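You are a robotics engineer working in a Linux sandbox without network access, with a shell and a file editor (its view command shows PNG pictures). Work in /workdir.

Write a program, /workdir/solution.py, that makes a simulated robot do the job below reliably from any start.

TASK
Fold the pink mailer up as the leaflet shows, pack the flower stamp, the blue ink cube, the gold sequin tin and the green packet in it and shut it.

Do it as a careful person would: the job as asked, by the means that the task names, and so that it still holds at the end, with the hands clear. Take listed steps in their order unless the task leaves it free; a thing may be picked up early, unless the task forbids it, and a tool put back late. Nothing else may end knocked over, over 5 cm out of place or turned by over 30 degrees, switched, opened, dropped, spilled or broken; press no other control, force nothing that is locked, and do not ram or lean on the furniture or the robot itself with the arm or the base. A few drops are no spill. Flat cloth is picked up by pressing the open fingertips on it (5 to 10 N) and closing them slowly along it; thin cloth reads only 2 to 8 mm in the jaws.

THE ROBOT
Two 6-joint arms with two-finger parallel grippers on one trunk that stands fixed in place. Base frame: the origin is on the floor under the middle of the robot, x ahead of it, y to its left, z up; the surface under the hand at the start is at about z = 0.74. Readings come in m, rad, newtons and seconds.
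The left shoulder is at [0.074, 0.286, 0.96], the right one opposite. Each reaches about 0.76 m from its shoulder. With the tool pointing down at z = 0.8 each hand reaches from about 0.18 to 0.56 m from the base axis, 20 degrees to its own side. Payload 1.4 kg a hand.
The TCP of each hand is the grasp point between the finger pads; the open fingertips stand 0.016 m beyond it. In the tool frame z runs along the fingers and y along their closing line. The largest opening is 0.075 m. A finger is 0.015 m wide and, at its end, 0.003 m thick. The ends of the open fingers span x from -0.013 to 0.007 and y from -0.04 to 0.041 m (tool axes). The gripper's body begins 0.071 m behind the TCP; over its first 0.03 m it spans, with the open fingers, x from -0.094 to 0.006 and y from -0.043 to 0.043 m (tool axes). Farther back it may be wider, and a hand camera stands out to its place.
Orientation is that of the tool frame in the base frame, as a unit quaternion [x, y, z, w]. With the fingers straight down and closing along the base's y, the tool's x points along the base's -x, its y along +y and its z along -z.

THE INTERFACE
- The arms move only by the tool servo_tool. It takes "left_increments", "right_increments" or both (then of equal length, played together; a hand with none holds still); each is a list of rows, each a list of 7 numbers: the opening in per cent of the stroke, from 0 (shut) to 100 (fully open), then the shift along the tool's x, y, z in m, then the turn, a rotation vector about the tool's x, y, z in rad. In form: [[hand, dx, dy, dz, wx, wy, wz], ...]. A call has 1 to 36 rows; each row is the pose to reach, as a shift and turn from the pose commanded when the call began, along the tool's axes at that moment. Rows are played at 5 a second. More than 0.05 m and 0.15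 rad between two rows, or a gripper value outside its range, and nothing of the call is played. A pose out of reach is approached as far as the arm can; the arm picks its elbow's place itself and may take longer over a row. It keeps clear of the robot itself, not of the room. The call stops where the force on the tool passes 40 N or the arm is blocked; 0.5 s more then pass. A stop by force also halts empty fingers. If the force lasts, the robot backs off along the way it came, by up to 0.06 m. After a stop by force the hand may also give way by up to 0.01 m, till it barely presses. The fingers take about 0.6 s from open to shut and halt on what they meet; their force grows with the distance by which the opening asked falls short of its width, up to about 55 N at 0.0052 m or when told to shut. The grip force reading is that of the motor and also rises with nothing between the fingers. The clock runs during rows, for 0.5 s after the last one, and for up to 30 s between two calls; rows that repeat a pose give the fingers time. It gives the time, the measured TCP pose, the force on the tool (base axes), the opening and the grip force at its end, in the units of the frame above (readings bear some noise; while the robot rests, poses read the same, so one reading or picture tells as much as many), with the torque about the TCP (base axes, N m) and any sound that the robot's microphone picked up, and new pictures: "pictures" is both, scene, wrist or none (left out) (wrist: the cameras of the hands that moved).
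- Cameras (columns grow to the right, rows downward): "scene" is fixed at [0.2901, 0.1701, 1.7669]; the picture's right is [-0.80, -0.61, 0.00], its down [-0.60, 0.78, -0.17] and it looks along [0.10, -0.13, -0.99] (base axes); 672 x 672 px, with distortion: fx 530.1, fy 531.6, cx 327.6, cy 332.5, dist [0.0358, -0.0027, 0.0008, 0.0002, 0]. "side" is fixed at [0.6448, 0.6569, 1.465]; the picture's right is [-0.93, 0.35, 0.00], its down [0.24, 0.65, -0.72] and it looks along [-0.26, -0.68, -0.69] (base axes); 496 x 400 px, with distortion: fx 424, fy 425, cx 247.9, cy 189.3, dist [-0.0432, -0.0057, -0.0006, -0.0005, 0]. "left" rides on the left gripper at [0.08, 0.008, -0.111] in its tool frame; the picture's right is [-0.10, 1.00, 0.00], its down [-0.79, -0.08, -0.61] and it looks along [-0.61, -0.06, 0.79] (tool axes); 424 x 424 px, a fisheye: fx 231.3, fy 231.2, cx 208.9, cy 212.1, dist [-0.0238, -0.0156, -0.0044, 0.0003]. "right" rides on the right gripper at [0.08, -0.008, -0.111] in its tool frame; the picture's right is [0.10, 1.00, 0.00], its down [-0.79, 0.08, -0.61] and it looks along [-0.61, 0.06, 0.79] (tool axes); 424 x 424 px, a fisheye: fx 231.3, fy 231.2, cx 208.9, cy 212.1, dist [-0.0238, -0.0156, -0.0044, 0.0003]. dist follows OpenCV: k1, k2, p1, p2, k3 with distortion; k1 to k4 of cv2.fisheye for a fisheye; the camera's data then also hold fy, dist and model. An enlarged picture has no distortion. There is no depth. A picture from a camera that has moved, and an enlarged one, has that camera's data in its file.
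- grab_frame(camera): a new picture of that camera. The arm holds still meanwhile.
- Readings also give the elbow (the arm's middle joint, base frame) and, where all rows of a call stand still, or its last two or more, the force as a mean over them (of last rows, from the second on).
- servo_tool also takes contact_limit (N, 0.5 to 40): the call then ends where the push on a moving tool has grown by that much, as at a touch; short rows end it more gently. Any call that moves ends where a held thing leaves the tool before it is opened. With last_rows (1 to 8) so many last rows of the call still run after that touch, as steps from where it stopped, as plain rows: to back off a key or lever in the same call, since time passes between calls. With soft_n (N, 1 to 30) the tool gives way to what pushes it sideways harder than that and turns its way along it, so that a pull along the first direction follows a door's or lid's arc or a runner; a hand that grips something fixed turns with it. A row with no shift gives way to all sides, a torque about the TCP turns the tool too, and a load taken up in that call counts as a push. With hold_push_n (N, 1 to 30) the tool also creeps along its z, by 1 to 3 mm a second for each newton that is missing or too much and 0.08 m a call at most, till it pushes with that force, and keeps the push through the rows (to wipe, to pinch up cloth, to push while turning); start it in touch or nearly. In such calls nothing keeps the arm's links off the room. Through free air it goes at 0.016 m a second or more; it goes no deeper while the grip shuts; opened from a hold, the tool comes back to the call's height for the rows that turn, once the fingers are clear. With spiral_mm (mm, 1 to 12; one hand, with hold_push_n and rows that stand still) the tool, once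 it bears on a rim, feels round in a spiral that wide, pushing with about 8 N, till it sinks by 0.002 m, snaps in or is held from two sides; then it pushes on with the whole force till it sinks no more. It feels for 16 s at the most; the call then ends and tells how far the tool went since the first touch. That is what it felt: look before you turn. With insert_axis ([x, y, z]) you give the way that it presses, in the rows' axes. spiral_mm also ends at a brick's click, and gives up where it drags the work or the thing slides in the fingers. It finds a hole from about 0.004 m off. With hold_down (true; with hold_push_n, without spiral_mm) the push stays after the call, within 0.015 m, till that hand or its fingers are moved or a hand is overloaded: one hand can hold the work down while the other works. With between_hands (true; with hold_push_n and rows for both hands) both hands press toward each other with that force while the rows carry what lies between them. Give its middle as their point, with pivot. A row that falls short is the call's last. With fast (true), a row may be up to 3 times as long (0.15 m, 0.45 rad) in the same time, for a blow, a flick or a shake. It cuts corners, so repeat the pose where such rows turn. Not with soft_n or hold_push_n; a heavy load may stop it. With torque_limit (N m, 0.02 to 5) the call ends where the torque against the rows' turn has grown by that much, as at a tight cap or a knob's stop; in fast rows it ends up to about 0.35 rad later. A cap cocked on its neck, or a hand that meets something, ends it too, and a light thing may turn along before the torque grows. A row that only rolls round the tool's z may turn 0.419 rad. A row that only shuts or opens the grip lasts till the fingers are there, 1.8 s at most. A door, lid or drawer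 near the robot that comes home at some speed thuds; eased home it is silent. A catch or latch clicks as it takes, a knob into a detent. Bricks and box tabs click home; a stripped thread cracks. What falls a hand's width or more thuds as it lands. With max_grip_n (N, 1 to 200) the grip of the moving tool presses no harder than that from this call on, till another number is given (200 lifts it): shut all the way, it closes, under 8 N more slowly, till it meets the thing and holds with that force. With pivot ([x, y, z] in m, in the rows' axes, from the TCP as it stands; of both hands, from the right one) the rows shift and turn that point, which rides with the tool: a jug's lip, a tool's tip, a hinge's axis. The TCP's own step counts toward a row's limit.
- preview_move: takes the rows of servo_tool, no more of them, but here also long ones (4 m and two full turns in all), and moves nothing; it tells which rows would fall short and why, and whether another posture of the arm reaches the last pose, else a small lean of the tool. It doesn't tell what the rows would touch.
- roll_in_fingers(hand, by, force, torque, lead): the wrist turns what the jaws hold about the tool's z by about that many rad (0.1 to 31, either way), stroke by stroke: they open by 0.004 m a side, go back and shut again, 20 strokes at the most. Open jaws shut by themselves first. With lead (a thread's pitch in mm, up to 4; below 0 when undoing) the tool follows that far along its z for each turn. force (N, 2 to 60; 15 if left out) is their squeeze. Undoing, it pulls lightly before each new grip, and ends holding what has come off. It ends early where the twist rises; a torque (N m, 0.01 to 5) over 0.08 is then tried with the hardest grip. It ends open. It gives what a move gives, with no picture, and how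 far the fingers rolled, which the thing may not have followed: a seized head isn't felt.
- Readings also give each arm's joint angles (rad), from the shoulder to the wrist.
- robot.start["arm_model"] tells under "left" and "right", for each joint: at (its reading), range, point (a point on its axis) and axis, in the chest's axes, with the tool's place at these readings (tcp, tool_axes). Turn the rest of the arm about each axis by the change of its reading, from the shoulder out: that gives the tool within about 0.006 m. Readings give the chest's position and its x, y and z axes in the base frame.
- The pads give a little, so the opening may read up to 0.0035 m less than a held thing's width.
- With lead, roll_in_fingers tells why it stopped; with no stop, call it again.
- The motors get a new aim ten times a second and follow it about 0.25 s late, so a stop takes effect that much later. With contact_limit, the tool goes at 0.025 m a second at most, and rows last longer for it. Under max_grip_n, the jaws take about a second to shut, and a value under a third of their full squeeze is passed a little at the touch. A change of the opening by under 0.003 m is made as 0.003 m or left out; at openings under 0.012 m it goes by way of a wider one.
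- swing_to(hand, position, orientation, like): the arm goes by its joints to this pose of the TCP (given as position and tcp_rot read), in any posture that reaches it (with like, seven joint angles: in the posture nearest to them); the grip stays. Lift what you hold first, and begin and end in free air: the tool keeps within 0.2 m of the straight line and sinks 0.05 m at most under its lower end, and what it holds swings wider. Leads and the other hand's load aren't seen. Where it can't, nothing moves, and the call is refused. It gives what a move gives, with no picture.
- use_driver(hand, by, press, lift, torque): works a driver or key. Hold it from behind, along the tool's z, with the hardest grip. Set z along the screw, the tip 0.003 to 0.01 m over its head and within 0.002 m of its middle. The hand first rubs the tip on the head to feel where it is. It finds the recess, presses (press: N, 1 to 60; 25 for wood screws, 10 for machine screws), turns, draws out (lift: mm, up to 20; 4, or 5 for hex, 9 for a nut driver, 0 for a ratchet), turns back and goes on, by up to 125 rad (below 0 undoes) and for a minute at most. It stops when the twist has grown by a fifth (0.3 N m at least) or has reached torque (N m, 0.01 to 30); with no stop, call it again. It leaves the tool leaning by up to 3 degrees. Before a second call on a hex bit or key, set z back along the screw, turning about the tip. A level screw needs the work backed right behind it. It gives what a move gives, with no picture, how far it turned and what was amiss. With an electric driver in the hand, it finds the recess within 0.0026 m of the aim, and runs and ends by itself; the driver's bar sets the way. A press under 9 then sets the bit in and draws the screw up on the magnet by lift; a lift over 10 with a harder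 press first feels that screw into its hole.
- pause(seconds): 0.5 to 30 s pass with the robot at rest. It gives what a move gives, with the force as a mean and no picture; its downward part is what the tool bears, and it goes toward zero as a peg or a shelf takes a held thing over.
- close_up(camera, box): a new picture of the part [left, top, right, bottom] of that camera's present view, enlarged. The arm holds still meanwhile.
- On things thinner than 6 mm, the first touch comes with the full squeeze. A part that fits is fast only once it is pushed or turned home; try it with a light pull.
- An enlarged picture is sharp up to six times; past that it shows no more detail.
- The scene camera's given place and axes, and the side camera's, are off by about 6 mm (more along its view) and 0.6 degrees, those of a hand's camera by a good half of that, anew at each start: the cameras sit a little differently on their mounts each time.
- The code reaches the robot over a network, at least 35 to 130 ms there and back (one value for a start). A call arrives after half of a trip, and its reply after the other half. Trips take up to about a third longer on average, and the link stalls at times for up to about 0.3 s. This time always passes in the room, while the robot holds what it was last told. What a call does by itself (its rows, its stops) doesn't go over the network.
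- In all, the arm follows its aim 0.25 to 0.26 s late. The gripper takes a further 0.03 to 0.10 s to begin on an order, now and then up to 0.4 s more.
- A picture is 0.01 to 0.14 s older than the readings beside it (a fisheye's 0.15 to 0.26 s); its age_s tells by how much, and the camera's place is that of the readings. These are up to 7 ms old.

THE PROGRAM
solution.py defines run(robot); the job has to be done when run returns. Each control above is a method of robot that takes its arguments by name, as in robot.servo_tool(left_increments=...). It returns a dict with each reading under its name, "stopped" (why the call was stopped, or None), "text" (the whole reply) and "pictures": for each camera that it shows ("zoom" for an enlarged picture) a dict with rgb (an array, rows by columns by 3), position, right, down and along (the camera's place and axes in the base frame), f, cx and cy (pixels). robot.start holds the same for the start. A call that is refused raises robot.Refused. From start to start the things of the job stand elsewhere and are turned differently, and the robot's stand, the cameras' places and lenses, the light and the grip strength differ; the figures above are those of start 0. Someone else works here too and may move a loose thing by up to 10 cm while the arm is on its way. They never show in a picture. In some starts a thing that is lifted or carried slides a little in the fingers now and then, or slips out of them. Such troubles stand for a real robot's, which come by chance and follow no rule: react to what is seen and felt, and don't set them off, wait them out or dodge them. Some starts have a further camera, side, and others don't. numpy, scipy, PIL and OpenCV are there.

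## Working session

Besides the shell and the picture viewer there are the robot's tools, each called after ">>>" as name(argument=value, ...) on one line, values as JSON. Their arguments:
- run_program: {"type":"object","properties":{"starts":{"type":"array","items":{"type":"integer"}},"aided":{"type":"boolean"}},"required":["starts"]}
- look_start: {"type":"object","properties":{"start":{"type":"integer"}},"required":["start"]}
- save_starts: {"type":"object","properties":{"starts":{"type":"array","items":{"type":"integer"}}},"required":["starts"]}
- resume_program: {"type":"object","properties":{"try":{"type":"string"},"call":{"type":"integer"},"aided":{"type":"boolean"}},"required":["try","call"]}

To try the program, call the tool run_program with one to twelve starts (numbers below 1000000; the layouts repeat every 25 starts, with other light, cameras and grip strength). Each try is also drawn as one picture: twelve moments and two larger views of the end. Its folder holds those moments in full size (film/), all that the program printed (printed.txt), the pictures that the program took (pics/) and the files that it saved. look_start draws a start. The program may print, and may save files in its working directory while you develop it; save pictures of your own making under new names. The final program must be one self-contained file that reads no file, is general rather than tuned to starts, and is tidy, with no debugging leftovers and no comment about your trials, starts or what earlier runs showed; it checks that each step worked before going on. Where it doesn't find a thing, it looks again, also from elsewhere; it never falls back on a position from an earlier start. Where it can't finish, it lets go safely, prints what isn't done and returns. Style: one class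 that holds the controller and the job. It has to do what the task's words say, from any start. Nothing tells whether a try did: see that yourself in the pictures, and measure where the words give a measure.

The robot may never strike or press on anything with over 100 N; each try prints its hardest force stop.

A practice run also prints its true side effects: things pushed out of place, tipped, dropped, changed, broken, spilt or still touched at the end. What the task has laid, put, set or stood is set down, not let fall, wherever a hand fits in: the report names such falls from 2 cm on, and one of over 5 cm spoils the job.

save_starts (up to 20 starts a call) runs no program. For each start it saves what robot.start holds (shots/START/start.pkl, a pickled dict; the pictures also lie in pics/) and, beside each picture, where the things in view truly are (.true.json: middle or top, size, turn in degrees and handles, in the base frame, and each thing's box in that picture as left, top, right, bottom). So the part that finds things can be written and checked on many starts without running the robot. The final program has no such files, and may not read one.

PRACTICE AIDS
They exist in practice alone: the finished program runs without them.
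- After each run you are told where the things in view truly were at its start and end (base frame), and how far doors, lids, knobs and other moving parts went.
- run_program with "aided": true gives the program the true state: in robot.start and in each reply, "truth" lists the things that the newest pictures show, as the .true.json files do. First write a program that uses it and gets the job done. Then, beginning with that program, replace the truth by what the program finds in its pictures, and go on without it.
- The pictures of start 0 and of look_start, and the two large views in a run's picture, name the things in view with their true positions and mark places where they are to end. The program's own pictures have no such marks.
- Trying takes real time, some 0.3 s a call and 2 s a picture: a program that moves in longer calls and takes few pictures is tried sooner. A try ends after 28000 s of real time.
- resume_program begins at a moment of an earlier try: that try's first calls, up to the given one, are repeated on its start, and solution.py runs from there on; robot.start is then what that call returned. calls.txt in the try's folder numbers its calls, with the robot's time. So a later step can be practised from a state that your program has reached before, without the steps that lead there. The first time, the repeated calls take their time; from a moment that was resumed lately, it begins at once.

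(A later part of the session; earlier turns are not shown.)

```bash
cd /workdir; cat src/f_shut.py; cat dev/harness.py
```

```text
    # ------------------------------------------------------------ the lid

    def stand_on_side(self, hand):
        """Holds the box down clear of its wing: one fingertip on a side wall's top, the other against its outside."""
        turn, gap = Rx(-70), 16.0
        seat = vec(0, 90, 66) + turn @ Y * gap / 2
        self.use(hand, TIP)
        self.go(hand, at(seat + vec(0, 40, 35), turn, gap), at(seat + vec(0, 16, 8)))
        self.go(hand, at(seat + 8 * Z), step=5)
        self.lean(hand, seat, 17, -Z - 0.15 * Y)

    def lid_grip(self, lid, gap=None, away=0.0, radius=104.0):
        turn = Ry(-max(lid, -10)) @ Rz(-90) @ Ry(-55)
        return at(on_panel("lid", vec(124.7 + radius, 42, 1.5), back=90, lid=lid) + away * turn[:, 2], turn, gap)

    def hold_lid(self, hand):
        lid = self.angle("lid")
        self.use(hand, TIP)
        self.go(hand, self.lid_grip(lid, 60, 100, 134), self.lid_grip(lid, 60, 60, 112), self.lid_grip(lid))
        self.pinch(hand, [at(gap=20)], 40, 0.8, 6)

    def fold_wing(self, hand):
        """Pushes a wing in and far round while the other hand holds the lid."""
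        holder, lid = OTHER[hand], 6.0

        def behind(angle, force=0.0, out=0.0):
            turn, shift = panel_pose("left_wing", back=90, lid=lid, left_wing=angle)
            return at(turn @ vec(198.7, 127.4, -2.5) + shift + out * Y,
                      Ry(-lid - np.interp(angle, (60, 150), (0, 22))) @ Rz(-90) @ Ry(-55), 0, force * turn[:, 2])

        if self.angle("lid") < -8:
            self.bring_near()
            self.stand_on_side(hand)
            self.hold_lid(holder)
            self.go(holder, *(self.lid_grip(angle) for angle in (0, 12, 22, 12, lid)))
            self.withdraw(hand, 65)
        else:
            self.hold_lid(holder)
            self.go(holder, self.lid_grip(lid))
        self.use(hand, TIP)
        self.go(hand, behind(-25, out=70), behind(-25))
        self.go(hand, *(behind(a, 1) for a in sweep(-10, 90, 15)), *(behind(a, 1.5) for a in sweep(102, 160, 12)), step=15, dwell=1)
        self.wait(5)
        self.go(hand, *(behind(a) for a in sweep(143, 75, 17)), behind(75, out=70))
        self.go(holder, self.lid_grip(0))
        self.release(holder, 100)
        self.rest(*HANDS)
        self.assume_angles({"lid": -2, f"{hand}_wing": 89})
        self.look(lid=(-24, 16), **{f"{hand}_wing": (0, 104)})
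        if self.angle(f"{hand}_wing") < 60:
            raise RuntimeError(f"the {hand} wing is not in")
        self.locked.add(f"{hand}_wing")

    def bend_tuck(self):
        """Bends the tuck flap over by its corner."""
        def grip(tuck, gap=None, away=0.0, lid=None):
            lid = np.interp(tuck, (0, 60), (0, -10)) if lid is None else lid
            turn = Ry(-lid - tuck) @ Rz(-90) @ Ry(-52)
            return at(on_panel("tuck", vec(275.8, 52, 1.5), back=90.5, lid=lid, tuck=tuck) + away * turn[:, 2], turn, gap)

        tuck, lid = self.angle("tuck"), self.angle("lid")
        self.use("left", TIP)
        self.go("left", grip(tuck, 50, 90, lid), grip(tuck, 50, 0, lid))
        self.pinch("left", [at(gap=20)], 40, 0.8, 6)
        self.go("left", *map(grip, sweep(tuck, 96, 10)), dwell=1)
        self.go("left", *map(grip, sweep(86, 44, 11)))
        self.go("left", grip(44, 20), dwell=2, grip=200)
        self.go("left", grip(44, 20, 70))
        self.assume_angles({"lid": -6, "tuck": 44})

    def close_lid(self):
        """Steers the tuck flap over with one finger, pinches it in across the lid's edge and presses the lid down."""
        lid_rest, tuck_rest = self.angle("lid"), self.angle("tuck")
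        ajar = np.clip(lid_rest, 34, 52)

        def on_tuck(lid, tuck, radius, above=0.0):
            return on_panel("tuck", vec(243.8 + radius, -5, -above), back=90.5, lid=lid, tuck=tuck)

        def on_lid(lid, above=0.0):
            return on_panel("lid", vec(208.8, -5, -above), back=90.5, lid=lid)

        def span(near, far, push):
            across = far - near
            return at((near + far) / 2, Ry(-bearing(across[::2])) @ Rz(-90) @ Ry(-35), np.linalg.norm(across), push)

        def resistance(lid, tuck):
            """The force at the finger that the two creases take."""
            square = crease_torque(tuck, tuck_rest) / 42
            along = (crease_torque(lid, lid_rest) - square * (42 + 119 * np.cos(np.radians(tuck)))) / (119 * np.sin(np.radians(tuck)))
            return Ry(-90 - lid - tuck) @ vec(along, 0, square)

        def steering(lid, tuck, above=0.0, share=0.8):
            slope = np.interp(min(lid, 34) + tuck, (40, 75, 100, 132), (0, -14, -14, 2)) + max(0.0, lid - 34)
            near = on_tuck(lid, tuck, 42, above)
            return span(near, near + Ry(-slope) @ X * np.interp(tuck, (65, 98), (75, 62)), share * resistance(lid, tuck))

        def pinching(lid, push=NONE):
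            return span(on_tuck(lid, 126, 33), on_lid(lid), 1.2 * Ry(-90 - lid) @ Z + push)

        def pressing(lid, force, above=0.0):
            return span(on_lid(lid, above) - Ry(-8) @ X * 66, on_lid(lid, above), -force * Z)

        self.use("left", HEEL)
        self.go("left", steering(lid_rest, tuck_rest, 32, 0), steering(lid_rest, tuck_rest, 4, 0))
        stops = [(lid_rest, tuck_rest), (max(lid_rest, 20), tuck_rest + 5), (ajar - 1, max(tuck_rest + 10, 64)), (ajar + 1, 82), (ajar, 98)]
        for a, b in zip(stops, stops[1:]):
            self.go("left", *(steering(*angles) for angles in np.linspace(a, b, 5)[1:]), step=10)
            self.check_way("left")
        self.go("left", span(on_tuck(ajar, 103, 41), on_lid(ajar), 0.6 * resistance(ajar, 100)), step=4, dwell=1)
        self.go("left", pinching(ajar + 2, X - Z), step=4, dwell=2)
        for lids in np.array_split(sweep(ajar + 6, 70, 4), 2):
            self.check_way("left", 22)
            self.go("left", *map(pinching, lids), step=6)
        self.go("left", pinching(70), pressing(72, 1), step=6, swing=3.5, dwell=1)
        for lid in (80, 86, 90, 92, 94, 96, 98):
            self.check_way("left")
            self.go("left", pressing(lid, 2), step=5, dwell=1)
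            if self.borne("left") > 10:
                break
        self.withdraw("right", 40)
        self.rest("right")
        self.wait(8)
        self.go("left", pressing(88, 0), pressing(82, 0), pressing(82, 0, 70), step=10)
        self.rest("left")

    def shut(self):
        if self.angle("lid") > 85:
            return
        self.stand_on_side("right")
        self.look(lid=(-24, 60))
        if self.angle("tuck") < 30:
            self.bend_tuck()
            self.look(lid=(-24, 20), tuck=(12, 60))
        if self.angle("tuck") < 30:
            raise RuntimeError("the tuck flap does not stay bent")
        self.close_lid()
        self.assume_angles({"lid": 91, "tuck": 89})
        self.look(lid=(-24, 92), tuck=(36, 92))
        if self.angle("lid") < 85:
            raise RuntimeError("the lid does not stay shut")

    # ------------------------------------------------------------- the job

    def steps(self):
        """Each step, and the hinges that trouble with it may leave anywhere between two angles."""
        def ears(hand):
            return {"back": (56, 100), f"{hand}_front_ear": (-48, 100), f"{hand}_back_ear": (-48, 100)}

        def wall(hand):
            return {f"{hand}_outer": (0, 92), f"{hand}_top": (0, 60), f"{hand}_inner": (0, 68)}

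        def wing(hand):
            return {"lid": (-28, 20), f"{hand}_wing": (-24, 104)}

        return [("finding the blank", {}, self.survey),
                ("fetching far goods", {}, self.fetch_far_goods),
                ("laying the blank out", {}, self.lay_out),
                ("the back wall", {"back": (0, 100), "lid": (-28, 4), "front": (0, 48), "left_wing": (-8, 48)}, self.fold_back),
                ("the front wall", {"front": (0, 100)}, self.fold_front),
                *((f"the {hand} ears", ears(hand), self.fold_ears, hand) for hand in ("left", "right")),
                *((f"the {hand} wall", wall(hand), self.fold_side, hand) for hand in ("right", "left")),
                ("bringing the box near", {}, self.bring_near),
                *((f"packing the {name}", {}, self.pack, name) for name in GOODS),
                *((f"the {hand} wing", wing(hand), self.fold_wing, hand) for hand in ("right", "left")),
                ("shutting the lid", {"lid": (-24, 92), "tuck": (0, 92)}, self.shut)]

    def attempt(self, title, loose, step, *arguments):
        """Does a step; after trouble it lets go, looks again and tries anew."""
        for number in range(4):
            try:
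                if number and self.places:
                    self.look(**loose)
                step(*arguments)
                return True
            except RuntimeError as trouble:
                print(f"Trouble with {title}: {trouble}.")
                self.let_go()
        return False

    def run(self):
        steps = self.steps()
        for number, step in enumerate(steps):
            if not self.attempt(*step):
                print("Not done: " + ", ".join(title for title, *_ in steps[number:]) + ".")
                return
        print("The mailer is folded, packed and shut.")


def run(robot):
    Packer(robot).run()

# ======================= dev harness
import pickle, os, time, traceback, sys
CFG=dict(resume=None,stop=None,cheat=False,retry=True,trace=False,dump=True)
np.set_printoptions(precision=1, suppress=True, linewidth=170)
TRUE={'front':'front wall','back':'back wall','lid':'lid','tuck':'tuck flap'}
for _h in HANDS: TRUE.update({f'{_h}_front_ear':f'{_h} front ear',f'{_h}_back_ear':f'{_h} back ear',f'{_h}_outer':f'{_h} outer wall',f'{_h}_top':f'{_h} wall top',f'{_h}_inner':f'{_h} inner wall',f'{_h}_wing':f'{_h} lid wing'})
def short(n): return ''.join(w[0] for w in n.split('_')).upper() if '_' in n else n
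class Done(BaseException): pass
class Dev(Packer):
    def __init__(s,robot):
        s.n=0; s.truth={}; s.shots=[]; s.nlook=0
        if CFG['resume']:
            cands=CFG['resume'] if isinstance(CFG['resume'],list) else [CFG['resume']]
            def miss(c):
                r=pickle.load(open(f'/workdir/runs/{c[0]}/state_{c[1]}.pkl','rb'))['reading']
                return sum(np.linalg.norm(np.subtract(r[k],robot.start[k])) for k in ('left_position','right_position'))+1e-4*abs(r['t']-robot.start['t'])
            run_,k=min(cands,key=miss); print('resumed',run_,k); s.__dict__.update(pickle.load(open(f'/workdir/runs/{run_}/state_{k}.pkl','rb'))); s.robot=robot; s.shots=[]
            s.reading.update(robot.start); s.__dict__.setdefault('goods',{}); s.__dict__.setdefault('set_in',set()); [g.__dict__.setdefault('shape',GOODS[n].upright) for n,g in s.goods.items()]; s.locked=set(s.__dict__.get('locked',[])); s.locked|={'front','back'} if s.locked else set(); s.index=CFG.get('index',s.index)
        else: Packer.__init__(s,robot); s.index=0
        s.note(robot.start); s.log=open('log.txt','w',buffering=1); s.t0=time.time()
    def say(s,*a,loud=False):
        print(*a,file=s.log)
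        if loud: print(*a)
    def note(s,r):
        for t in r.get('truth') or []: s.truth[t['name']]=dict(t,n=s.n)
    def call(s,name,**kw):
        if CFG['trace'] and name=='servo_tool' and s.index in CFG['trace']: kw['pictures']='both'
        try: r=Packer.call(s,name,**kw)
        finally: s.n+=1
        s.note(r)
        if r.get('stopped'): s.say('   STOP',s.n,r['stopped'][:120])
        if CFG.get('text') and name=='servo_tool': s.say('   TEXT',r['text'][:400].replace('\n',' | '))
        if r.get('heard'): s.say('   heard',s.n,r['heard'])
        return r
    def travel(s,ways,**kw):
        try: Packer.travel(s,ways,**kw)
        finally:
            f=sys._getframe(1)
            while f.f_code.co_name in('go','together','go_round'): f=f.f_back
            o,B=s.box_pose()
            for h in ways:
                p,R=s.spot(h); a,Ra=s.aim(h)
                s.say(f'#{s.n} t={s.reading["t"]} {f.f_code.co_name} {h[0]} tip={(p-o)@B} err={(p-a)@B} rot={np.degrees(np.linalg.norm(rotvec(R@Ra.T))):.1f} F={np.array(s.reading[h+"_contact_force"])@B} gap={s.gap(h):.1f} q={np.round(np.degrees(s.read_joints(h))).astype(int)}')
            if CFG['trace'] and s.index in CFG['trace']: s.say('      true',' '.join(f'{short(n)}={a:.0f}' for n,a in s.true_angles(1).items() if abs(a)>2),s.true_box())
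    def true_angles(s,age=4):
        return {n:s.truth['pink mailer '+k]['now'] for n,k in TRUE.items() if s.truth.get('pink mailer '+k,{'n':-99})['n']>s.n-age}
    def true_box(s):
        m=s.truth.get('pink mailer'); return None if not m else vec(1000*m['centre'][0],1000*m['centre'][1],wrapped(m['yaw']+90),m['tilt'])
    def picture(s,*a,**k):
        p=Packer.picture(s,*a,**k); s.shots=s.shots[-2:]+[p]; return p
    def fit(s,pictures,reaches):
        r=Packer.fit(s,pictures,reaches); s.share=r[2]; return r
    def look(s,**loose):
        before=s.state.copy(),s.covariance.copy(); t0=time.time(); s.share=-1
        try: Packer.look(s,**loose)
        finally:
            t=s.true_angles(); tb=s.true_box()
            s.say(f'  look{s.nlook} #{s.n} share={s.share:.2f} box={s.box_place()}',f'd={s.box_place()-tb[:3]} tilt={tb[3]}' if tb is not None else '',
                ' '.join(f'{short(n)}={s.angle(n):.0f}'+(f'/{t[n]:.0f}' if n in t else '') for n in HINGES if n in loose or abs(s.angle(n)-t.get(n,s.angle(n)))>5),loud=CFG.get('loud',True))
            s.say('     all',' '.join(f'{short(n)}={s.angle(n):.0f}'+(f'/{t[n]:.0f}' if n in t else '') for n in HINGES if abs(s.angle(n))>2 or abs(t.get(n,0))>2),f'{time.time()-t0:.1f}s')
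            if CFG['dump']:
                pickle.dump(dict(before=before,after=s.state.copy(),loose=loose,true=t,box=tb,chains=s.chains,step=s.index,pics=[{k:v for k,v in p.items() if k not in('colour','light','pink')} for p in s.shots]),open(f'look_{s.nlook:02d}.pkl','wb'))
            s.nlook+=1
            if CFG['cheat']: s.assume_angles(t,1)
    def see(s,name,view,shapes,middles):
        t0=time.time(); r=Packer.see(s,name,view,shapes,middles); t=s.truth.get(name)
        if r:
            g=s.goods[name]; d='' if not t else f"d={g.place[:2]-1000*np.array(t['centre'][:2])} dyaw={(g.yaw-t['yaw']+45)%90-45:.0f} foot={t['foot_top_z'][0]} tilt={t['tilt']} age={s.n-t['n']}"
            s.say(f'   see {name} #{s.n} {view["camera"]} {g.share:.2f} {g.place} {g.yaw} h={g.shape.height:.0f}',d,f'{time.time()-t0:.1f}s')
        else: s.say(f'   see {name} #{s.n} {view["camera"]} none ({len(middles)})',t and (t['centre'],t['tilt'],s.n-t['n']))
        return r
    def let_go(s):
        s.say(traceback.format_exc()[-700:])
        if not CFG['retry']: raise Done
        Packer.let_go(s)
    def run(s):
        steps=s.steps()
        try:
            while s.index<len(steps):
                d={k:v for k,v in s.__dict__.items() if k not in('robot','log','shots')}; d['reading']={k:v for k,v in s.reading.items() if k not in('pictures','truth')}
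                pickle.dump(d,open(f'state_{s.index}.pkl','wb'))
                s.say(f'== {s.index} {steps[s.index][0]} @{s.n} t={s.reading["t"]} real={time.time()-s.t0:.0f}',loud=True)
                if s.index==CFG['stop']: break
                if not s.attempt(*steps[s.index]): print('GAVE UP'); break
                if s.index==0: s.say('  ',{k:v.tolist() for k,v in s.places.items()},s.box_place(),s.true_box(),loud=True)
                s.index+=1
        except Done: pass
def run(robot): Dev(robot).run()
```

```bash
cd /workdir; cat src/a_base.py src/b_control.py
```

```text
"""Folds the pink mailer up, packs the four goods in it and shuts it.

Lengths are in mm, forces in N and angles in degrees (joints and the state
estimate are in radians). The mailer's frame has its origin on the table under
the middle of its base, x toward the lid and y to the left. Waypoints in that
frame are written for the left hand and are mirrored for the right one.
"""
import itertools
import re
from types import SimpleNamespace

import cv2
import numpy as np
from scipy.spatial.transform import Rotation

TABLE = 740.0
X, Y, Z = np.eye(3)
NONE = np.zeros(3)
DOWN = np.diag([-1.0, 1.0, -1.0])
HANDS = ("left", "right")
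OTHER = {"left": "right", "right": "left"}
MIRROR = {"left": np.eye(3), "right": np.diag([1.0, -1.0, 1.0])}


# ---------------------------------------------------------------- geometry

def vec(*values):
    return np.array(values, float)


def rotation(vector):
    return cv2.Rodrigues(np.asarray(vector, float))[0]


def rotvec(matrix):
    return Rotation.from_matrix(matrix).as_rotvec()


def Rx(angle):
    return rotation(X * np.radians(angle))


def Ry(angle):
    return rotation(Y * np.radians(angle))


def Rz(angle):
    return rotation(Z * np.radians(angle))


def bearing(vector):
    return np.degrees(np.arctan2(vector[1], vector[0]))


def wrapped(angle):
    return (angle + 180) % 360 - 180


def sweep(first, last, pitch):
    """Values from first to last, no more than pitch apart."""
    return np.linspace(first, last, int(np.ceil(abs(last - first) / pitch)) + 1)


def arc(hinge, flat, angle, radius, behind=0.0):
    """A point on, or behind, a flap that lay along flat and has risen by angle."""
    c, s = np.cos(np.radians(angle)), np.sin(np.radians(angle))
    return hinge + radius * (flat * c + Z * s) + behind * (flat * s - Z * c)


def at(tip=None, turn=None, gap=None, push=None):
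    """A waypoint: place, turn from fingers-down, opening and force. None keeps the last."""
    return tuple(None if part is None else np.asarray(part, float) for part in (tip, turn, gap, push))


def table_pose(x, y, heading):
    return vec(x, y, TABLE), Rz(heading)


# -------------------------------------------------------------- the mailer

def blank_panels():
    """Each panel of the die-cut blank with its parent, hinge and outline."""
    def flipped(points):
        return [(x, -y) for x, y in points][::-1]

    notch = [(-124.3 + 11 * np.cos(a), 11 * np.sin(a)) for a in np.radians(sweep(90, -90, 30))]
    corner = [(277.5 + 22 * np.sin(a), 60.2 + 22 * np.cos(a)) for a in np.radians(sweep(90, 0, 22.5))]
    halves = {
        "base": (None, 0.0, 1, [(61.5, 98.2), (-61.5, 98.2)]),
        "front": ("base", -61.5, 1, [(-61.5, 94.8), (-124.3, 94.8)] + notch[:4]),
        "back": ("base", 61.5, -1, [(124.7, 94.8), (61.5, 94.8)]),
        "lid": ("back", 124.7, -1, [(243.8, 87.4), (124.7, 87.4)]),
        "tuck": ("lid", 243.8, -1, corner[::-1] + [(243.8, 82.2)]),
    }
    sides = {
        "front_ear": ("front", [(-122, 94.8), (-64.3, 94.8), (-64.3, 148), (-68, 152), (-106, 152), (-120, 127)]),
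        "back_ear": ("back", [(64.3, 94.8), (122, 94.8), (120, 127), (106, 152), (68, 152), (64.3, 148)]),
        "outer": ("base", [(-61.5, 98.2), (61.5, 98.2), (62.8, 105), (62.8, 161.3), (-62.8, 161.3), (-62.8, 105)]),
        "top": ("outer", [(-58.7, 161.3), (58.7, 161.3), (58.4, 168.1), (-58.4, 168.1)]),
        "inner": ("top", [(-58.4, 168.1), (58.4, 168.1), (55.8, 228.5), (44.5, 228.5), (42.5, 231.5), (22.5, 231.5),
                          (20.5, 228.5), (-20.5, 228.5), (-22.5, 231.5), (-42.5, 231.5), (-44.5, 228.5),
                          (-55.8, 228.5)]),
        "wing": ("lid", [(127, 87.4), (236, 87.4), (217.5, 140.5), (177, 140.5), (163, 132.5), (151, 124),
                         (139, 112.5), (132, 104), (128, 96)]),
    }
    panels = {name: panel(parent, vec(x, 0, 1.5), sign * Y, half + flipped(half))
              for name, (parent, x, sign, half) in halves.items()}
    for hand, sign in zip(HANDS, (1, -1)):
        for name, (parent, points) in sides.items():
            panels[f"{hand}_{name}"] = panel(f"{hand}_{parent}" if parent in sides else parent,
                                             vec(0, sign * points[0][1], 1.5), sign * X,
                                             points if sign > 0 else flipped(points))
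    return panels


def panel(parent, hinge, axis, points):
    """A panel, with points along its rim and the outward direction at each."""
    corners = np.c_[np.array(points, float), np.full(len(points), 1.5)]
    rim, outward, outline = [], [], []
    for a, b in zip(corners, np.roll(corners, -1, 0)):
        length = np.linalg.norm(b - a)
        if length > 0.1:
            count = max(1, round(length / 4))
            rim += [a + (b - a) * (i + 0.5) / count for i in range(count)]
            outward += [np.cross(b - a, Z) / length] * count
            outline += [a + (b - a) * t for t in sweep(0, 1, 15 / length)[:-1]]
    return SimpleNamespace(parent=parent, hinge=hinge, axis=axis, rim=np.array(rim),
                           outward=np.array(outward), outline=np.array(outline))


PANELS = blank_panels()
HINGES = list(PANELS)[1:]
SLOTS = [panel(None, NONE, X, [(x - 12.5, y - 2.2), (x - 12.5, y + 2.2), (x + 12.5, y + 2.2), (x + 12.5, y - 2.2)])
         for x in (-32.5, 32.5) for y in (-91.4, 91.4)]
FRONT_HINGE, BACK_HINGE = PANELS["front"].hinge, PANELS["back"].hinge
SIDE_HINGE, WING_HINGE = PANELS["left_outer"].hinge, PANELS["left_wing"].hinge


def hangs_on(name, hinge):
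    return name is not None and (name == hinge or hangs_on(PANELS[name].parent, hinge))


def panel_pose(name, **angles):
    """The turn and shift that take a panel from the flat blank to its folded place."""
    flap = PANELS[name]
    if flap.parent is None:
        return np.eye(3), NONE
    turn, shift = panel_pose(flap.parent, **angles)
    fold = rotation(flap.axis * np.radians(angles.get(name, 0.0)))
    return turn @ fold, turn @ (flap.hinge - fold @ flap.hinge) + shift


def on_panel(name, point, **angles):
    turn, shift = panel_pose(name, **angles)
    return turn @ point + shift


def crease_torque(angle, rest):
    """What it takes, in N mm, to bend a crease of the lid from its rest to an angle."""
    return 2.7 * min(angle - rest + 18, 0.45 * angle + 25)


# ---------------------------------------------------------------- the arms

FULL_GAP = 75.0
TIP, HEEL, PAD = vec(0, 0, 16), vec(6, 0, 16), vec(-5, 0, 2)
JOINT_STIFFNESS = vec(180, 280, 110, 11.5, 14, 9) * 1000
LINK_MASSES = vec(1.5, 1.0, 0.45, 0.4, 0.7)
MOVING_JOINTS = [0, 1, 3, 4, 5, 6]


def arm_chain(model, chest):
    def joints(key):
        return np.array(model[key], float)[MOVING_JOINTS]

    axes = joints("axis")
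    return SimpleNamespace(at=joints("at"), range=joints("range"), points=1000 * (joints("point") + chest),
                           axes=axes / np.linalg.norm(axes, axis=1)[:, None],
                           tcp=1000 * (np.array(model["tcp"]) + chest),
                           turn=Rotation.from_matrix(np.array(model["tool_axes"]).T).as_matrix())


def forward(chain, joints):
    """The tool's place and turn, and a point and the axis of each joint."""
    turn, shift, points, axes = np.eye(3), NONE, [], []
    for point, axis, change in zip(chain.points, chain.axes, joints - chain.at):
        points.append(turn @ point + shift)
        axes.append(turn @ axis)
        step = rotation(axis * change)
        shift = shift + turn @ (point - step @ point)
        turn = turn @ step
    return turn @ chain.tcp + shift, turn @ chain.turn, np.array(points), np.array(axes)


def inverse(chain, place, turn, joints, sag, spot):
    """Joints that bring a spot of the tool to a pose, and what is missed. The turn gives way first."""
    low, high = chain.range[:, 0] + 0.03, chain.range[:, 1] - 0.03
    low[2] = 0.55
    low, high = low + sag, high + sag
    for weight in (200.0, 15.0):
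        for _ in range(25):
            tcp, now, points, axes = forward(chain, joints)
            here = tcp + now @ spot
            error = np.r_[place - here, weight * cv2.Rodrigues(turn @ now.T)[0].ravel()]
            if np.linalg.norm(error) < 0.1:
                return joints, 0.0, 0.0
            jacobian = np.c_[np.cross(axes, here - points), weight * axes].T
            free, damping = np.ones(6, bool), 2.5e-4 * weight ** 2 + error @ error
            for _ in range(3):
                used = jacobian * free
                change = np.linalg.solve(used.T @ used + damping * np.eye(6), used.T @ error)
                stuck = ((joints <= low) & (change < 0)) | ((joints >= high) & (change > 0))
                if not (stuck & free).any():
                    break
                free &= ~stuck
            joints = np.clip(joints + change * min(1, 0.3 / (abs(change).max() + 1e-12)), low, high)
            if abs(change).max() < 1e-3:
                break
    return joints, np.linalg.norm(error[:3]), np.degrees(np.linalg.norm(error[3:]) / weight)


def weight_torques(chain, joints):
    """What the arm's own weight asks of joints two to five, in N m."""
    tcp, turn, points, axes = forward(chain, joints)
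    middles = np.vstack([(points[1:4] + points[2:5]) / 2, points[4], tcp + turn @ vec(-44, 0, -90)])
    levers = [LINK_MASSES[j - 1:] @ (middles[j - 1:] - points[j]) for j in range(1, 5)]
    return -0.00981 * np.cross(axes[1:5], levers)[:, 2]


def pad_corner(turn, side, gap):
    """The lowest corner of the fingertip that stands on the given side."""
    tool = turn @ DOWN
    return vec(6 if tool[2, 0] < 0 else -4.9, np.sign(tool[:, 1] @ side) * gap / 2, 16)


# ------------------------------------------------------------ the estimate

# Per arm: shift and turn of its mount, joint offsets, sag, shift and turn of its camera.
ARM_STATE = {"left": 0, "right": 21}
SCENE_STATE, BOX_STATE = 42, 48
HINGE_STATE = {name: 54 + i for i, name in enumerate(HINGES)}
STATE_SIZE = 54 + len(HINGES)


def first_estimate():
    state = np.zeros(STATE_SIZE)
    for first in ARM_STATE.values():
        state[first + 11:first + 15] = 0.0005, 0.0018, 0.008, 0.012
    state[BOX_STATE + 2] = TABLE
    arm = np.r_[8, 8, 4, np.radians([0.3, 0.6, 1, 1, 1, 2.5, 2.5, 2.5]), 0.001, 0.0015, 0.005, 0.008,
                4, 4, 4, np.radians([0.3] * 3)]
    spread = np.r_[arm, arm, 6, 6, 9, np.radians([0.6] * 3), 100, 100, 0.1, 1e-4, 1e-4, 0.3, [1e-3] * len(HINGES)]
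    return state, np.diag(spread ** 2)


def robust_step(jacobian, misses, weight, scale, prior, pull):
    """One Gauss-Newton step with Cauchy weights; gives the step and the information after it."""
    step = np.zeros(jacobian.shape[1])
    for _ in range(5):
        weights = weight / (scale ** 2 + (misses - jacobian @ step) ** 2)
        information = jacobian.T @ (jacobian * weights[:, None]) + prior
        step = np.linalg.solve(information, jacobian.T @ (weights * misses) - prior @ pull)
    return step, information


# ---------------------------------------------------------------- pictures

def project(view, points):
    x, y, z = ((np.reshape(points, (-1, 3)) - view["place"]) @ view["axes"]).T
    dist = view.get("dist")
    if view.get("model") == "fisheye":
        radius = np.hypot(x, y) + 1e-12
        angle = np.minimum(np.arctan2(radius, z), 1.35)
        scale = angle * np.polyval([*dist[::-1], 1], angle ** 2) / radius
        x, y = x * scale, y * scale
    else:
        x, y = x / np.maximum(z, 5), y / np.maximum(z, 5)
        if dist is not None:
            r2 = x * x + y * y
            scale = np.polyval([dist[4], dist[1], dist[0], 1], r2)
            x, y = (x * scale + 2 * dist[2] * x * y + dist[3] * (r2 + 2 * x * x),
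                    y * scale + 2 * dist[3] * x * y + dist[2] * (r2 + 2 * y * y))
    return np.c_[view["f"] * x + view["cx"], view.get("fy", view["f"]) * y + view["cy"]]


def sample(image, pixels, outside=np.nan):
    pixels = pixels.astype(np.float32)
    return cv2.remap(image, pixels[..., 0], pixels[..., 1], cv2.INTER_LINEAR, borderValue=outside)


def from_above(view, image, xs, ys, height, outside=0.0):
    """An image laid out on a level grid, rows along x and columns along y."""
    grid = np.stack(np.meshgrid(xs, ys, [height], indexing="ij"), -1)
    return sample(image, project(view, grid).reshape(len(xs), len(ys), 2), outside)


def fill(mask, pixels, value=1):
    cv2.fillPoly(mask, [np.round(np.clip(pixels, -3e3, 3e3) * 8).astype(np.int32)], value, cv2.LINE_8, 3)


def image_normals(view, points, along):
    """The pixels of points on an edge, and the edge's normal there."""
    pixels = project(view, points)
    tangent = project(view, points + along) - pixels
    return pixels, tangent[:, ::-1] * vec(1, -1) / (np.linalg.norm(tangent, axis=1)[:, None] + 1e-9)


def finger_edges(gap):
    """Points on the outline of the fingertips, the way each edge runs, and which finger it is of."""
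    edges = [((6, 0, 16), (-4.9, 0, 16), 4), ((-4.9, 0, 16), (-16, 0, 4), 8), ((-16, 0, 4), (-26.6, 0, -13), 12),
             ((6, 2.9, 16), (6, 0, 16), 3), ((6, 7.66, -10.9), (6, 2.9, 16), 12),
             ((6, 15.6, -30), (6, 7.66, -10.9), 12)]
    points = np.vstack([a + np.outer(np.linspace(0.15, 0.85, n), np.subtract(b, a)) for a, b, n in edges])
    along = np.vstack([np.tile(np.subtract(b, a) / 100, (n, 1)) for a, b, n in edges])
    points, flip = points + Y * gap / 2, MIRROR["right"]
    return np.r_[points, points @ flip], np.r_[along, along @ flip], np.repeat([1, -1], len(points))


def silhouette(view, poses):
    """The mask of the posed panels in a view."""
    mask = np.zeros(view["pink"].shape, np.uint8)
    for name, (turn, shift) in poses.items():
        outline = PANELS[name].outline @ turn.T + shift
        for face in (-1.5, 0, 1.5):
            fill(mask, project(view, outline + face * turn[:, 2]))
        if name == "base":
            for slot in SLOTS:
                fill(mask, project(view, slot.outline @ turn.T + shift), 0)
    return mask


def silhouette_edges(view, poses):
    """Rim points that stand against the background: place, pixel, outward normal and panel."""
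    parts = []
    for name, flap in [*PANELS.items(), *(("base", slot) for slot in SLOTS)]:
        turn, shift = poses[name]
        rim, outward, face = flap.rim @ turn.T + shift, flap.outward @ turn.T, 1.5 * turn[:, 2]
        middle, normals = image_normals(view, rim, np.cross(turn[:, 2], outward))
        normals *= np.where(((project(view, rim + outward) - middle) * normals).sum(1) < 0, -1, 1)[:, None]
        rim = rim + np.where(((project(view, rim + face) - middle) * normals).sum(1) < 0, -1, 1)[:, None] * face
        parts.append((rim, project(view, rim), normals, np.full(len(rim), name)))
    rim, pixels, normals, names = map(np.concatenate, zip(*parts))
    rays = rim - view["place"]
    beside = sample(silhouette(view, poses).astype(np.float32), pixels[:, None] + vec(1.8, 2.8)[:, None] * normals[:, None])
    keep = (rays @ view["axes"][:, 2] > 0.45 * np.linalg.norm(rays, axis=1)) & (beside.max(1) < 0.5)
    return rim[keep], pixels[keep], normals[keep], names[keep]


def pink_edges(view, pixels, normals, reach):
    """How far along each normal the pink ends, and whether it was seen to end against no hand."""
    offsets = np.arange(-reach - 2, reach + 2.01, 0.5)
    grid = pixels[:, None] + offsets[:, None] * normals[:, None]
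    pink, light = sample(view["pink"], grid), sample(view["light"], grid)
    drop = np.nan_to_num(pink[:, :-4] - pink[:, 4:])
    drop[light[:, 4:] < 0.4 * light[:, :-4]] = 0
    offsets = offsets[2:-2]
    best = np.clip((drop * np.exp(-0.5 * (offsets / reach / 1.5) ** 2)).argmax(1), 1, len(offsets) - 2)
    before, peak, after = (drop[np.arange(len(best)), best + k] for k in (-1, 0, 1))
    fraction = np.clip(0.5 * (before - after) / np.minimum(before - 2 * peak + after, -1e-9), -1, 1)
    return offsets[best] + 0.5 * fraction, peak > 0.05


class Packer:
    """Drives the two arms, keeps an estimate of them and of the mailer, and does the job."""

    def __init__(self, robot):
        self.robot = robot
        self.reading = dict(robot.start)
        chest = np.array(robot.start["chest position"])
        self.chains = {hand: arm_chain(robot.start["arm_model"][hand], chest) for hand in HANDS}
        self.state, self.covariance = first_estimate()
        self.joints, self.sent, self.pushes, self.astray = {}, {}, {}, set()
        self.gaps = {hand: FULL_GAP for hand in HANDS}
        self.spots = {hand: TIP for hand in HANDS}
        self.lose_command()
        self.clicks, self.swaying = 0, False
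        self.locked = set()
        self.room = None
        self.places = {}
        self.goods = {}
        self.set_in = set()

    # ------------------------------------------------------------ readings

    def call(self, name, **arguments):
        try:
            reply = getattr(self.robot, name)(**arguments)
        except self.robot.Refused as refusal:
            raise RuntimeError(f"{name} was refused: {refusal}") from refusal
        self.reading.update(reply)
        self.clicks += str(reply.get("heard")).count("click")
        self.swaying = name in ("servo_tool", "swing_to")
        return reply

    def read_joints(self, hand):
        return np.array(self.reading[f"{hand}_joint angles"], float)[MOVING_JOINTS]

    def read_pose(self, hand):
        return (1000 * np.array(self.reading[f"{hand}_position"]),
                Rotation.from_quat(self.reading[f"{hand}_tcp_rot"]).as_matrix())

    def gap(self, hand):
        return 1000 * self.reading[f"{hand}_finger_gap"]

    def borne(self, hand):
        """The upward force on a hand."""
        return self.reading[f"{hand}_contact_force"][2]

    # ----------------------------------------- where the hands truly stand

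    def sag(self, hand, torques, state):
        arm = state[ARM_STATE[hand]:]
        return np.r_[0, arm[6:11]] + np.r_[0, arm[11:15] * torques, 0]

    def tool_pose(self, hand, joints, state=None, torques=None):
        """The true pose of a tool whose motors read these joints."""
        state = self.state if state is None else state
        chain, arm = self.chains[hand], state[ARM_STATE[hand]:]
        torques = weight_torques(chain, joints) if torques is None else torques
        tcp, turn = forward(chain, joints + self.sag(hand, torques, state))[:2]
        mount = rotation(arm[3:6])
        return mount @ (tcp - chain.points[0]) + chain.points[0] + arm[:3], mount @ turn

    def solve(self, hand, place, turn, joints):
        """Motor angles that truly bring the hand's spot to a pose, and what is missed."""
        chain, arm = self.chains[hand], self.state[ARM_STATE[hand]:]
        back = rotation(arm[3:6]).T
        sag = self.sag(hand, weight_torques(chain, joints), self.state)
        place = back @ (place - chain.points[0] - arm[:3]) + chain.points[0]
        joints, short, askew = inverse(chain, place, back @ turn, joints + sag, sag, self.spots[hand])
        return joints - self.sag(hand, weight_torques(chain, joints - sag), self.state), short, askew

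    def aim(self, hand):
        tcp, turn = self.tool_pose(hand, self.joints[hand])
        return tcp + turn @ self.spots[hand], turn

    def spot(self, hand):
        tcp, turn = self.tool_pose(hand, self.read_joints(hand))
        return tcp + turn @ self.spots[hand], turn

    def use(self, hand, spot):
        """Names the point of the tool that the next waypoints are for."""
        self.spots[hand] = MIRROR[hand] @ spot

    def local(self, hand, point):
        origin, axes = self.box_pose()
        return (point - origin) @ axes @ MIRROR[hand]

    def in_base(self, hand, waypoint, pose=None):
        origin, axes = pose or self.box_pose()
        axes = axes @ MIRROR[hand]
        tip, turn, gap, push = waypoint
        return at(None if tip is None else origin + axes @ tip,
                  None if turn is None else axes @ turn @ MIRROR[hand] @ DOWN,
                  gap, None if push is None else axes @ push)

    def reaches(self, hand, place, turn, spare=15.0):
        """Whether a pose in the base frame is within easy reach, with the wrist clear of the trunk."""
        outward = Rz(bearing(place - self.chains[hand].points[0])) @ X
        easy = vec(np.radians(bearing(outward)), 0.7, 1.6, 0.9, 1.57, 0.0)
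        _, short, askew = self.solve(hand, place + spare * outward, turn, easy)
        return short < 1 and askew < 0.5 and (place - 190 * turn[:, 2])[0] > 205

    def posture(self, hand, tips, turns):
        """The first of some turns with which the hand reaches all the tips."""
        for turn in turns:
            if all(self.reaches(hand, *self.in_base(hand, at(tip, turn))[:2]) for tip in tips):
                return turn
        raise RuntimeError(f"the {hand} hand does not reach the mailer")

    # -------------------------------------------------------------- moving

    def lose_command(self):
        """Goes on from the readings where the commanded pose is not known."""
        for hand in HANDS:
            self.joints[hand], self.sent[hand] = self.read_joints(hand), self.read_pose(hand)
            self.pushes[hand] = NONE
            self.astray.add(hand)

    def regain_command(self, hand):
        """Makes the commanded pose known again. The hand must be in free air."""
        if hand in self.astray:
            tcp, turn = forward(self.chains[hand], self.joints[hand])[:2]
            self.call("swing_to", hand=hand, position=(tcp / 1000).tolist(),
                      orientation=Rotation.from_matrix(turn).as_quat().tolist())
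            self.sent[hand] = tcp, turn
            self.astray.discard(hand)

    def interpolate(self, ways, step, swing):
        """Cuts the hands' ways into rows; the hands pass their waypoints together."""
        now = {hand: (*self.aim(hand), self.gaps[hand], self.pushes[hand]) for hand in ways}
        rows = {hand: [] for hand in ways}
        for waypoints in itertools.zip_longest(*ways.values(), fillvalue=at()):
            goals = {hand: [old if new is None else new for old, new in zip(now[hand], waypoint)]
                     for hand, waypoint in zip(ways, waypoints)}
            changes = {hand: (goal[0] - now[hand][0], rotvec(now[hand][1].T @ goal[1]),
                              goal[2] - now[hand][2], goal[3] - now[hand][3]) for hand, goal in goals.items()}
            count = max(1, *(int(np.ceil(np.linalg.norm(part) / most - 1e-6)) for change in changes.values()
                             for part, most in zip(change, (step, np.radians(swing), FULL_GAP, 4.0))))
            for hand, (shift, twist, opening, force) in changes.items():
                tip, turn, gap, push = now[hand]
                rows[hand] += [(tip + t * shift, turn @ rotation(t * twist), gap + t * opening, push + t * force)
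                               for t in np.arange(1, count + 1) / count]
            now = goals
        return rows

    def commands(self, hand, rows):
        """The pose to command for each row: the soft joints are led by what its force takes."""
        chain, joints, poses = self.chains[hand], self.joints[hand], []
        for tip, turn, gap, push in rows:
            joints, short, askew = self.solve(hand, tip, turn, joints)
            if short > 4 or askew > 25:
                raise RuntimeError(f"a place is out of the {hand} hand's reach")
            tcp, tool, points, axes = forward(chain, joints)
            lead = np.cross(axes, tcp + tool @ self.spots[hand] - points) @ push / JOINT_STIFFNESS
            poses.append((*forward(chain, joints + lead)[:2], float(gap)))
        return poses, joints

    def play(self, poses, options):
        """Sends poses to the robot, with rows put in between where two lie far apart."""
        rows, last = {hand: [] for hand in poses}, dict(self.sent)
        for row in zip(*poses.values()):
            changes = {hand: (tcp - last[hand][0], rotvec(last[hand][1].T @ turn), gap)
                       for hand, (tcp, turn, gap) in zip(poses, row)}
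            count = 1 + max(int(max(np.linalg.norm(shift) / 49, np.linalg.norm(twist) / 0.148))
                            for shift, twist, _ in changes.values())
            for hand, (shift, twist, gap) in changes.items():
                tcp, turn = last[hand]
                rows[hand] += [(tcp + t * shift, turn @ rotation(t * twist), gap) for t in np.arange(1, count + 1) / count]
                last[hand] = rows[hand][-1][:2]
        for first in range(0, len(next(iter(rows.values()))), 36):
            increments = {}
            for hand in rows:
                origin, axes = self.sent[hand]
                increments[f"{hand}_increments"] = [
                    np.r_[np.clip(100 * gap / FULL_GAP, 0, 100), (tcp - origin) @ axes / 1000, rotvec(axes.T @ turn)].tolist()
                    for tcp, turn, gap in rows[hand][first:first + 36]]
            reply = self.call("servo_tool", **increments, **options)
            if reply["stopped"] and "left the tool" in reply["stopped"]:
                done = first + int(re.search(r"row (\d+)", reply["stopped"]).group(1)) - 1
                self.astray.update(rows)
                self.sent.update({hand: self.read_pose(hand) for hand in rows})
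                return self.play({hand: rows[hand][done:] for hand in rows}, options)
            if reply["stopped"] or "out of reach" in reply["text"]:
                self.lose_command()
                raise RuntimeError(reply["stopped"] or "a pose was out of reach")
            self.sent.update({hand: rows[hand][first:first + 36][-1][:2] for hand in rows})

    def travel(self, ways, step=25.0, swing=6.3, dwell=0, grip=None):
        """Moves hands through waypoints in the base frame."""
        rows = self.interpolate(ways, step, swing)
        plans = {hand: self.commands(hand, rows[hand]) for hand in rows}
        for hand in rows:
            self.joints[hand], self.gaps[hand], self.pushes[hand] = plans[hand][1], *rows[hand][-1][2:]
        self.play({hand: poses + poses[-1:] * dwell for hand, (poses, _) in plans.items()},
                  {} if grip is None else {"max_grip_n": grip})

    def together(self, ways, **options):
        self.travel({hand: [self.in_base(hand, waypoint) for waypoint in way] for hand, way in ways.items()}, **options)

    def go(self, hand, *way, **options):
        self.together({hand: way}, **options)

    def wait(self, seconds):
        self.call("pause", seconds=seconds)
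```

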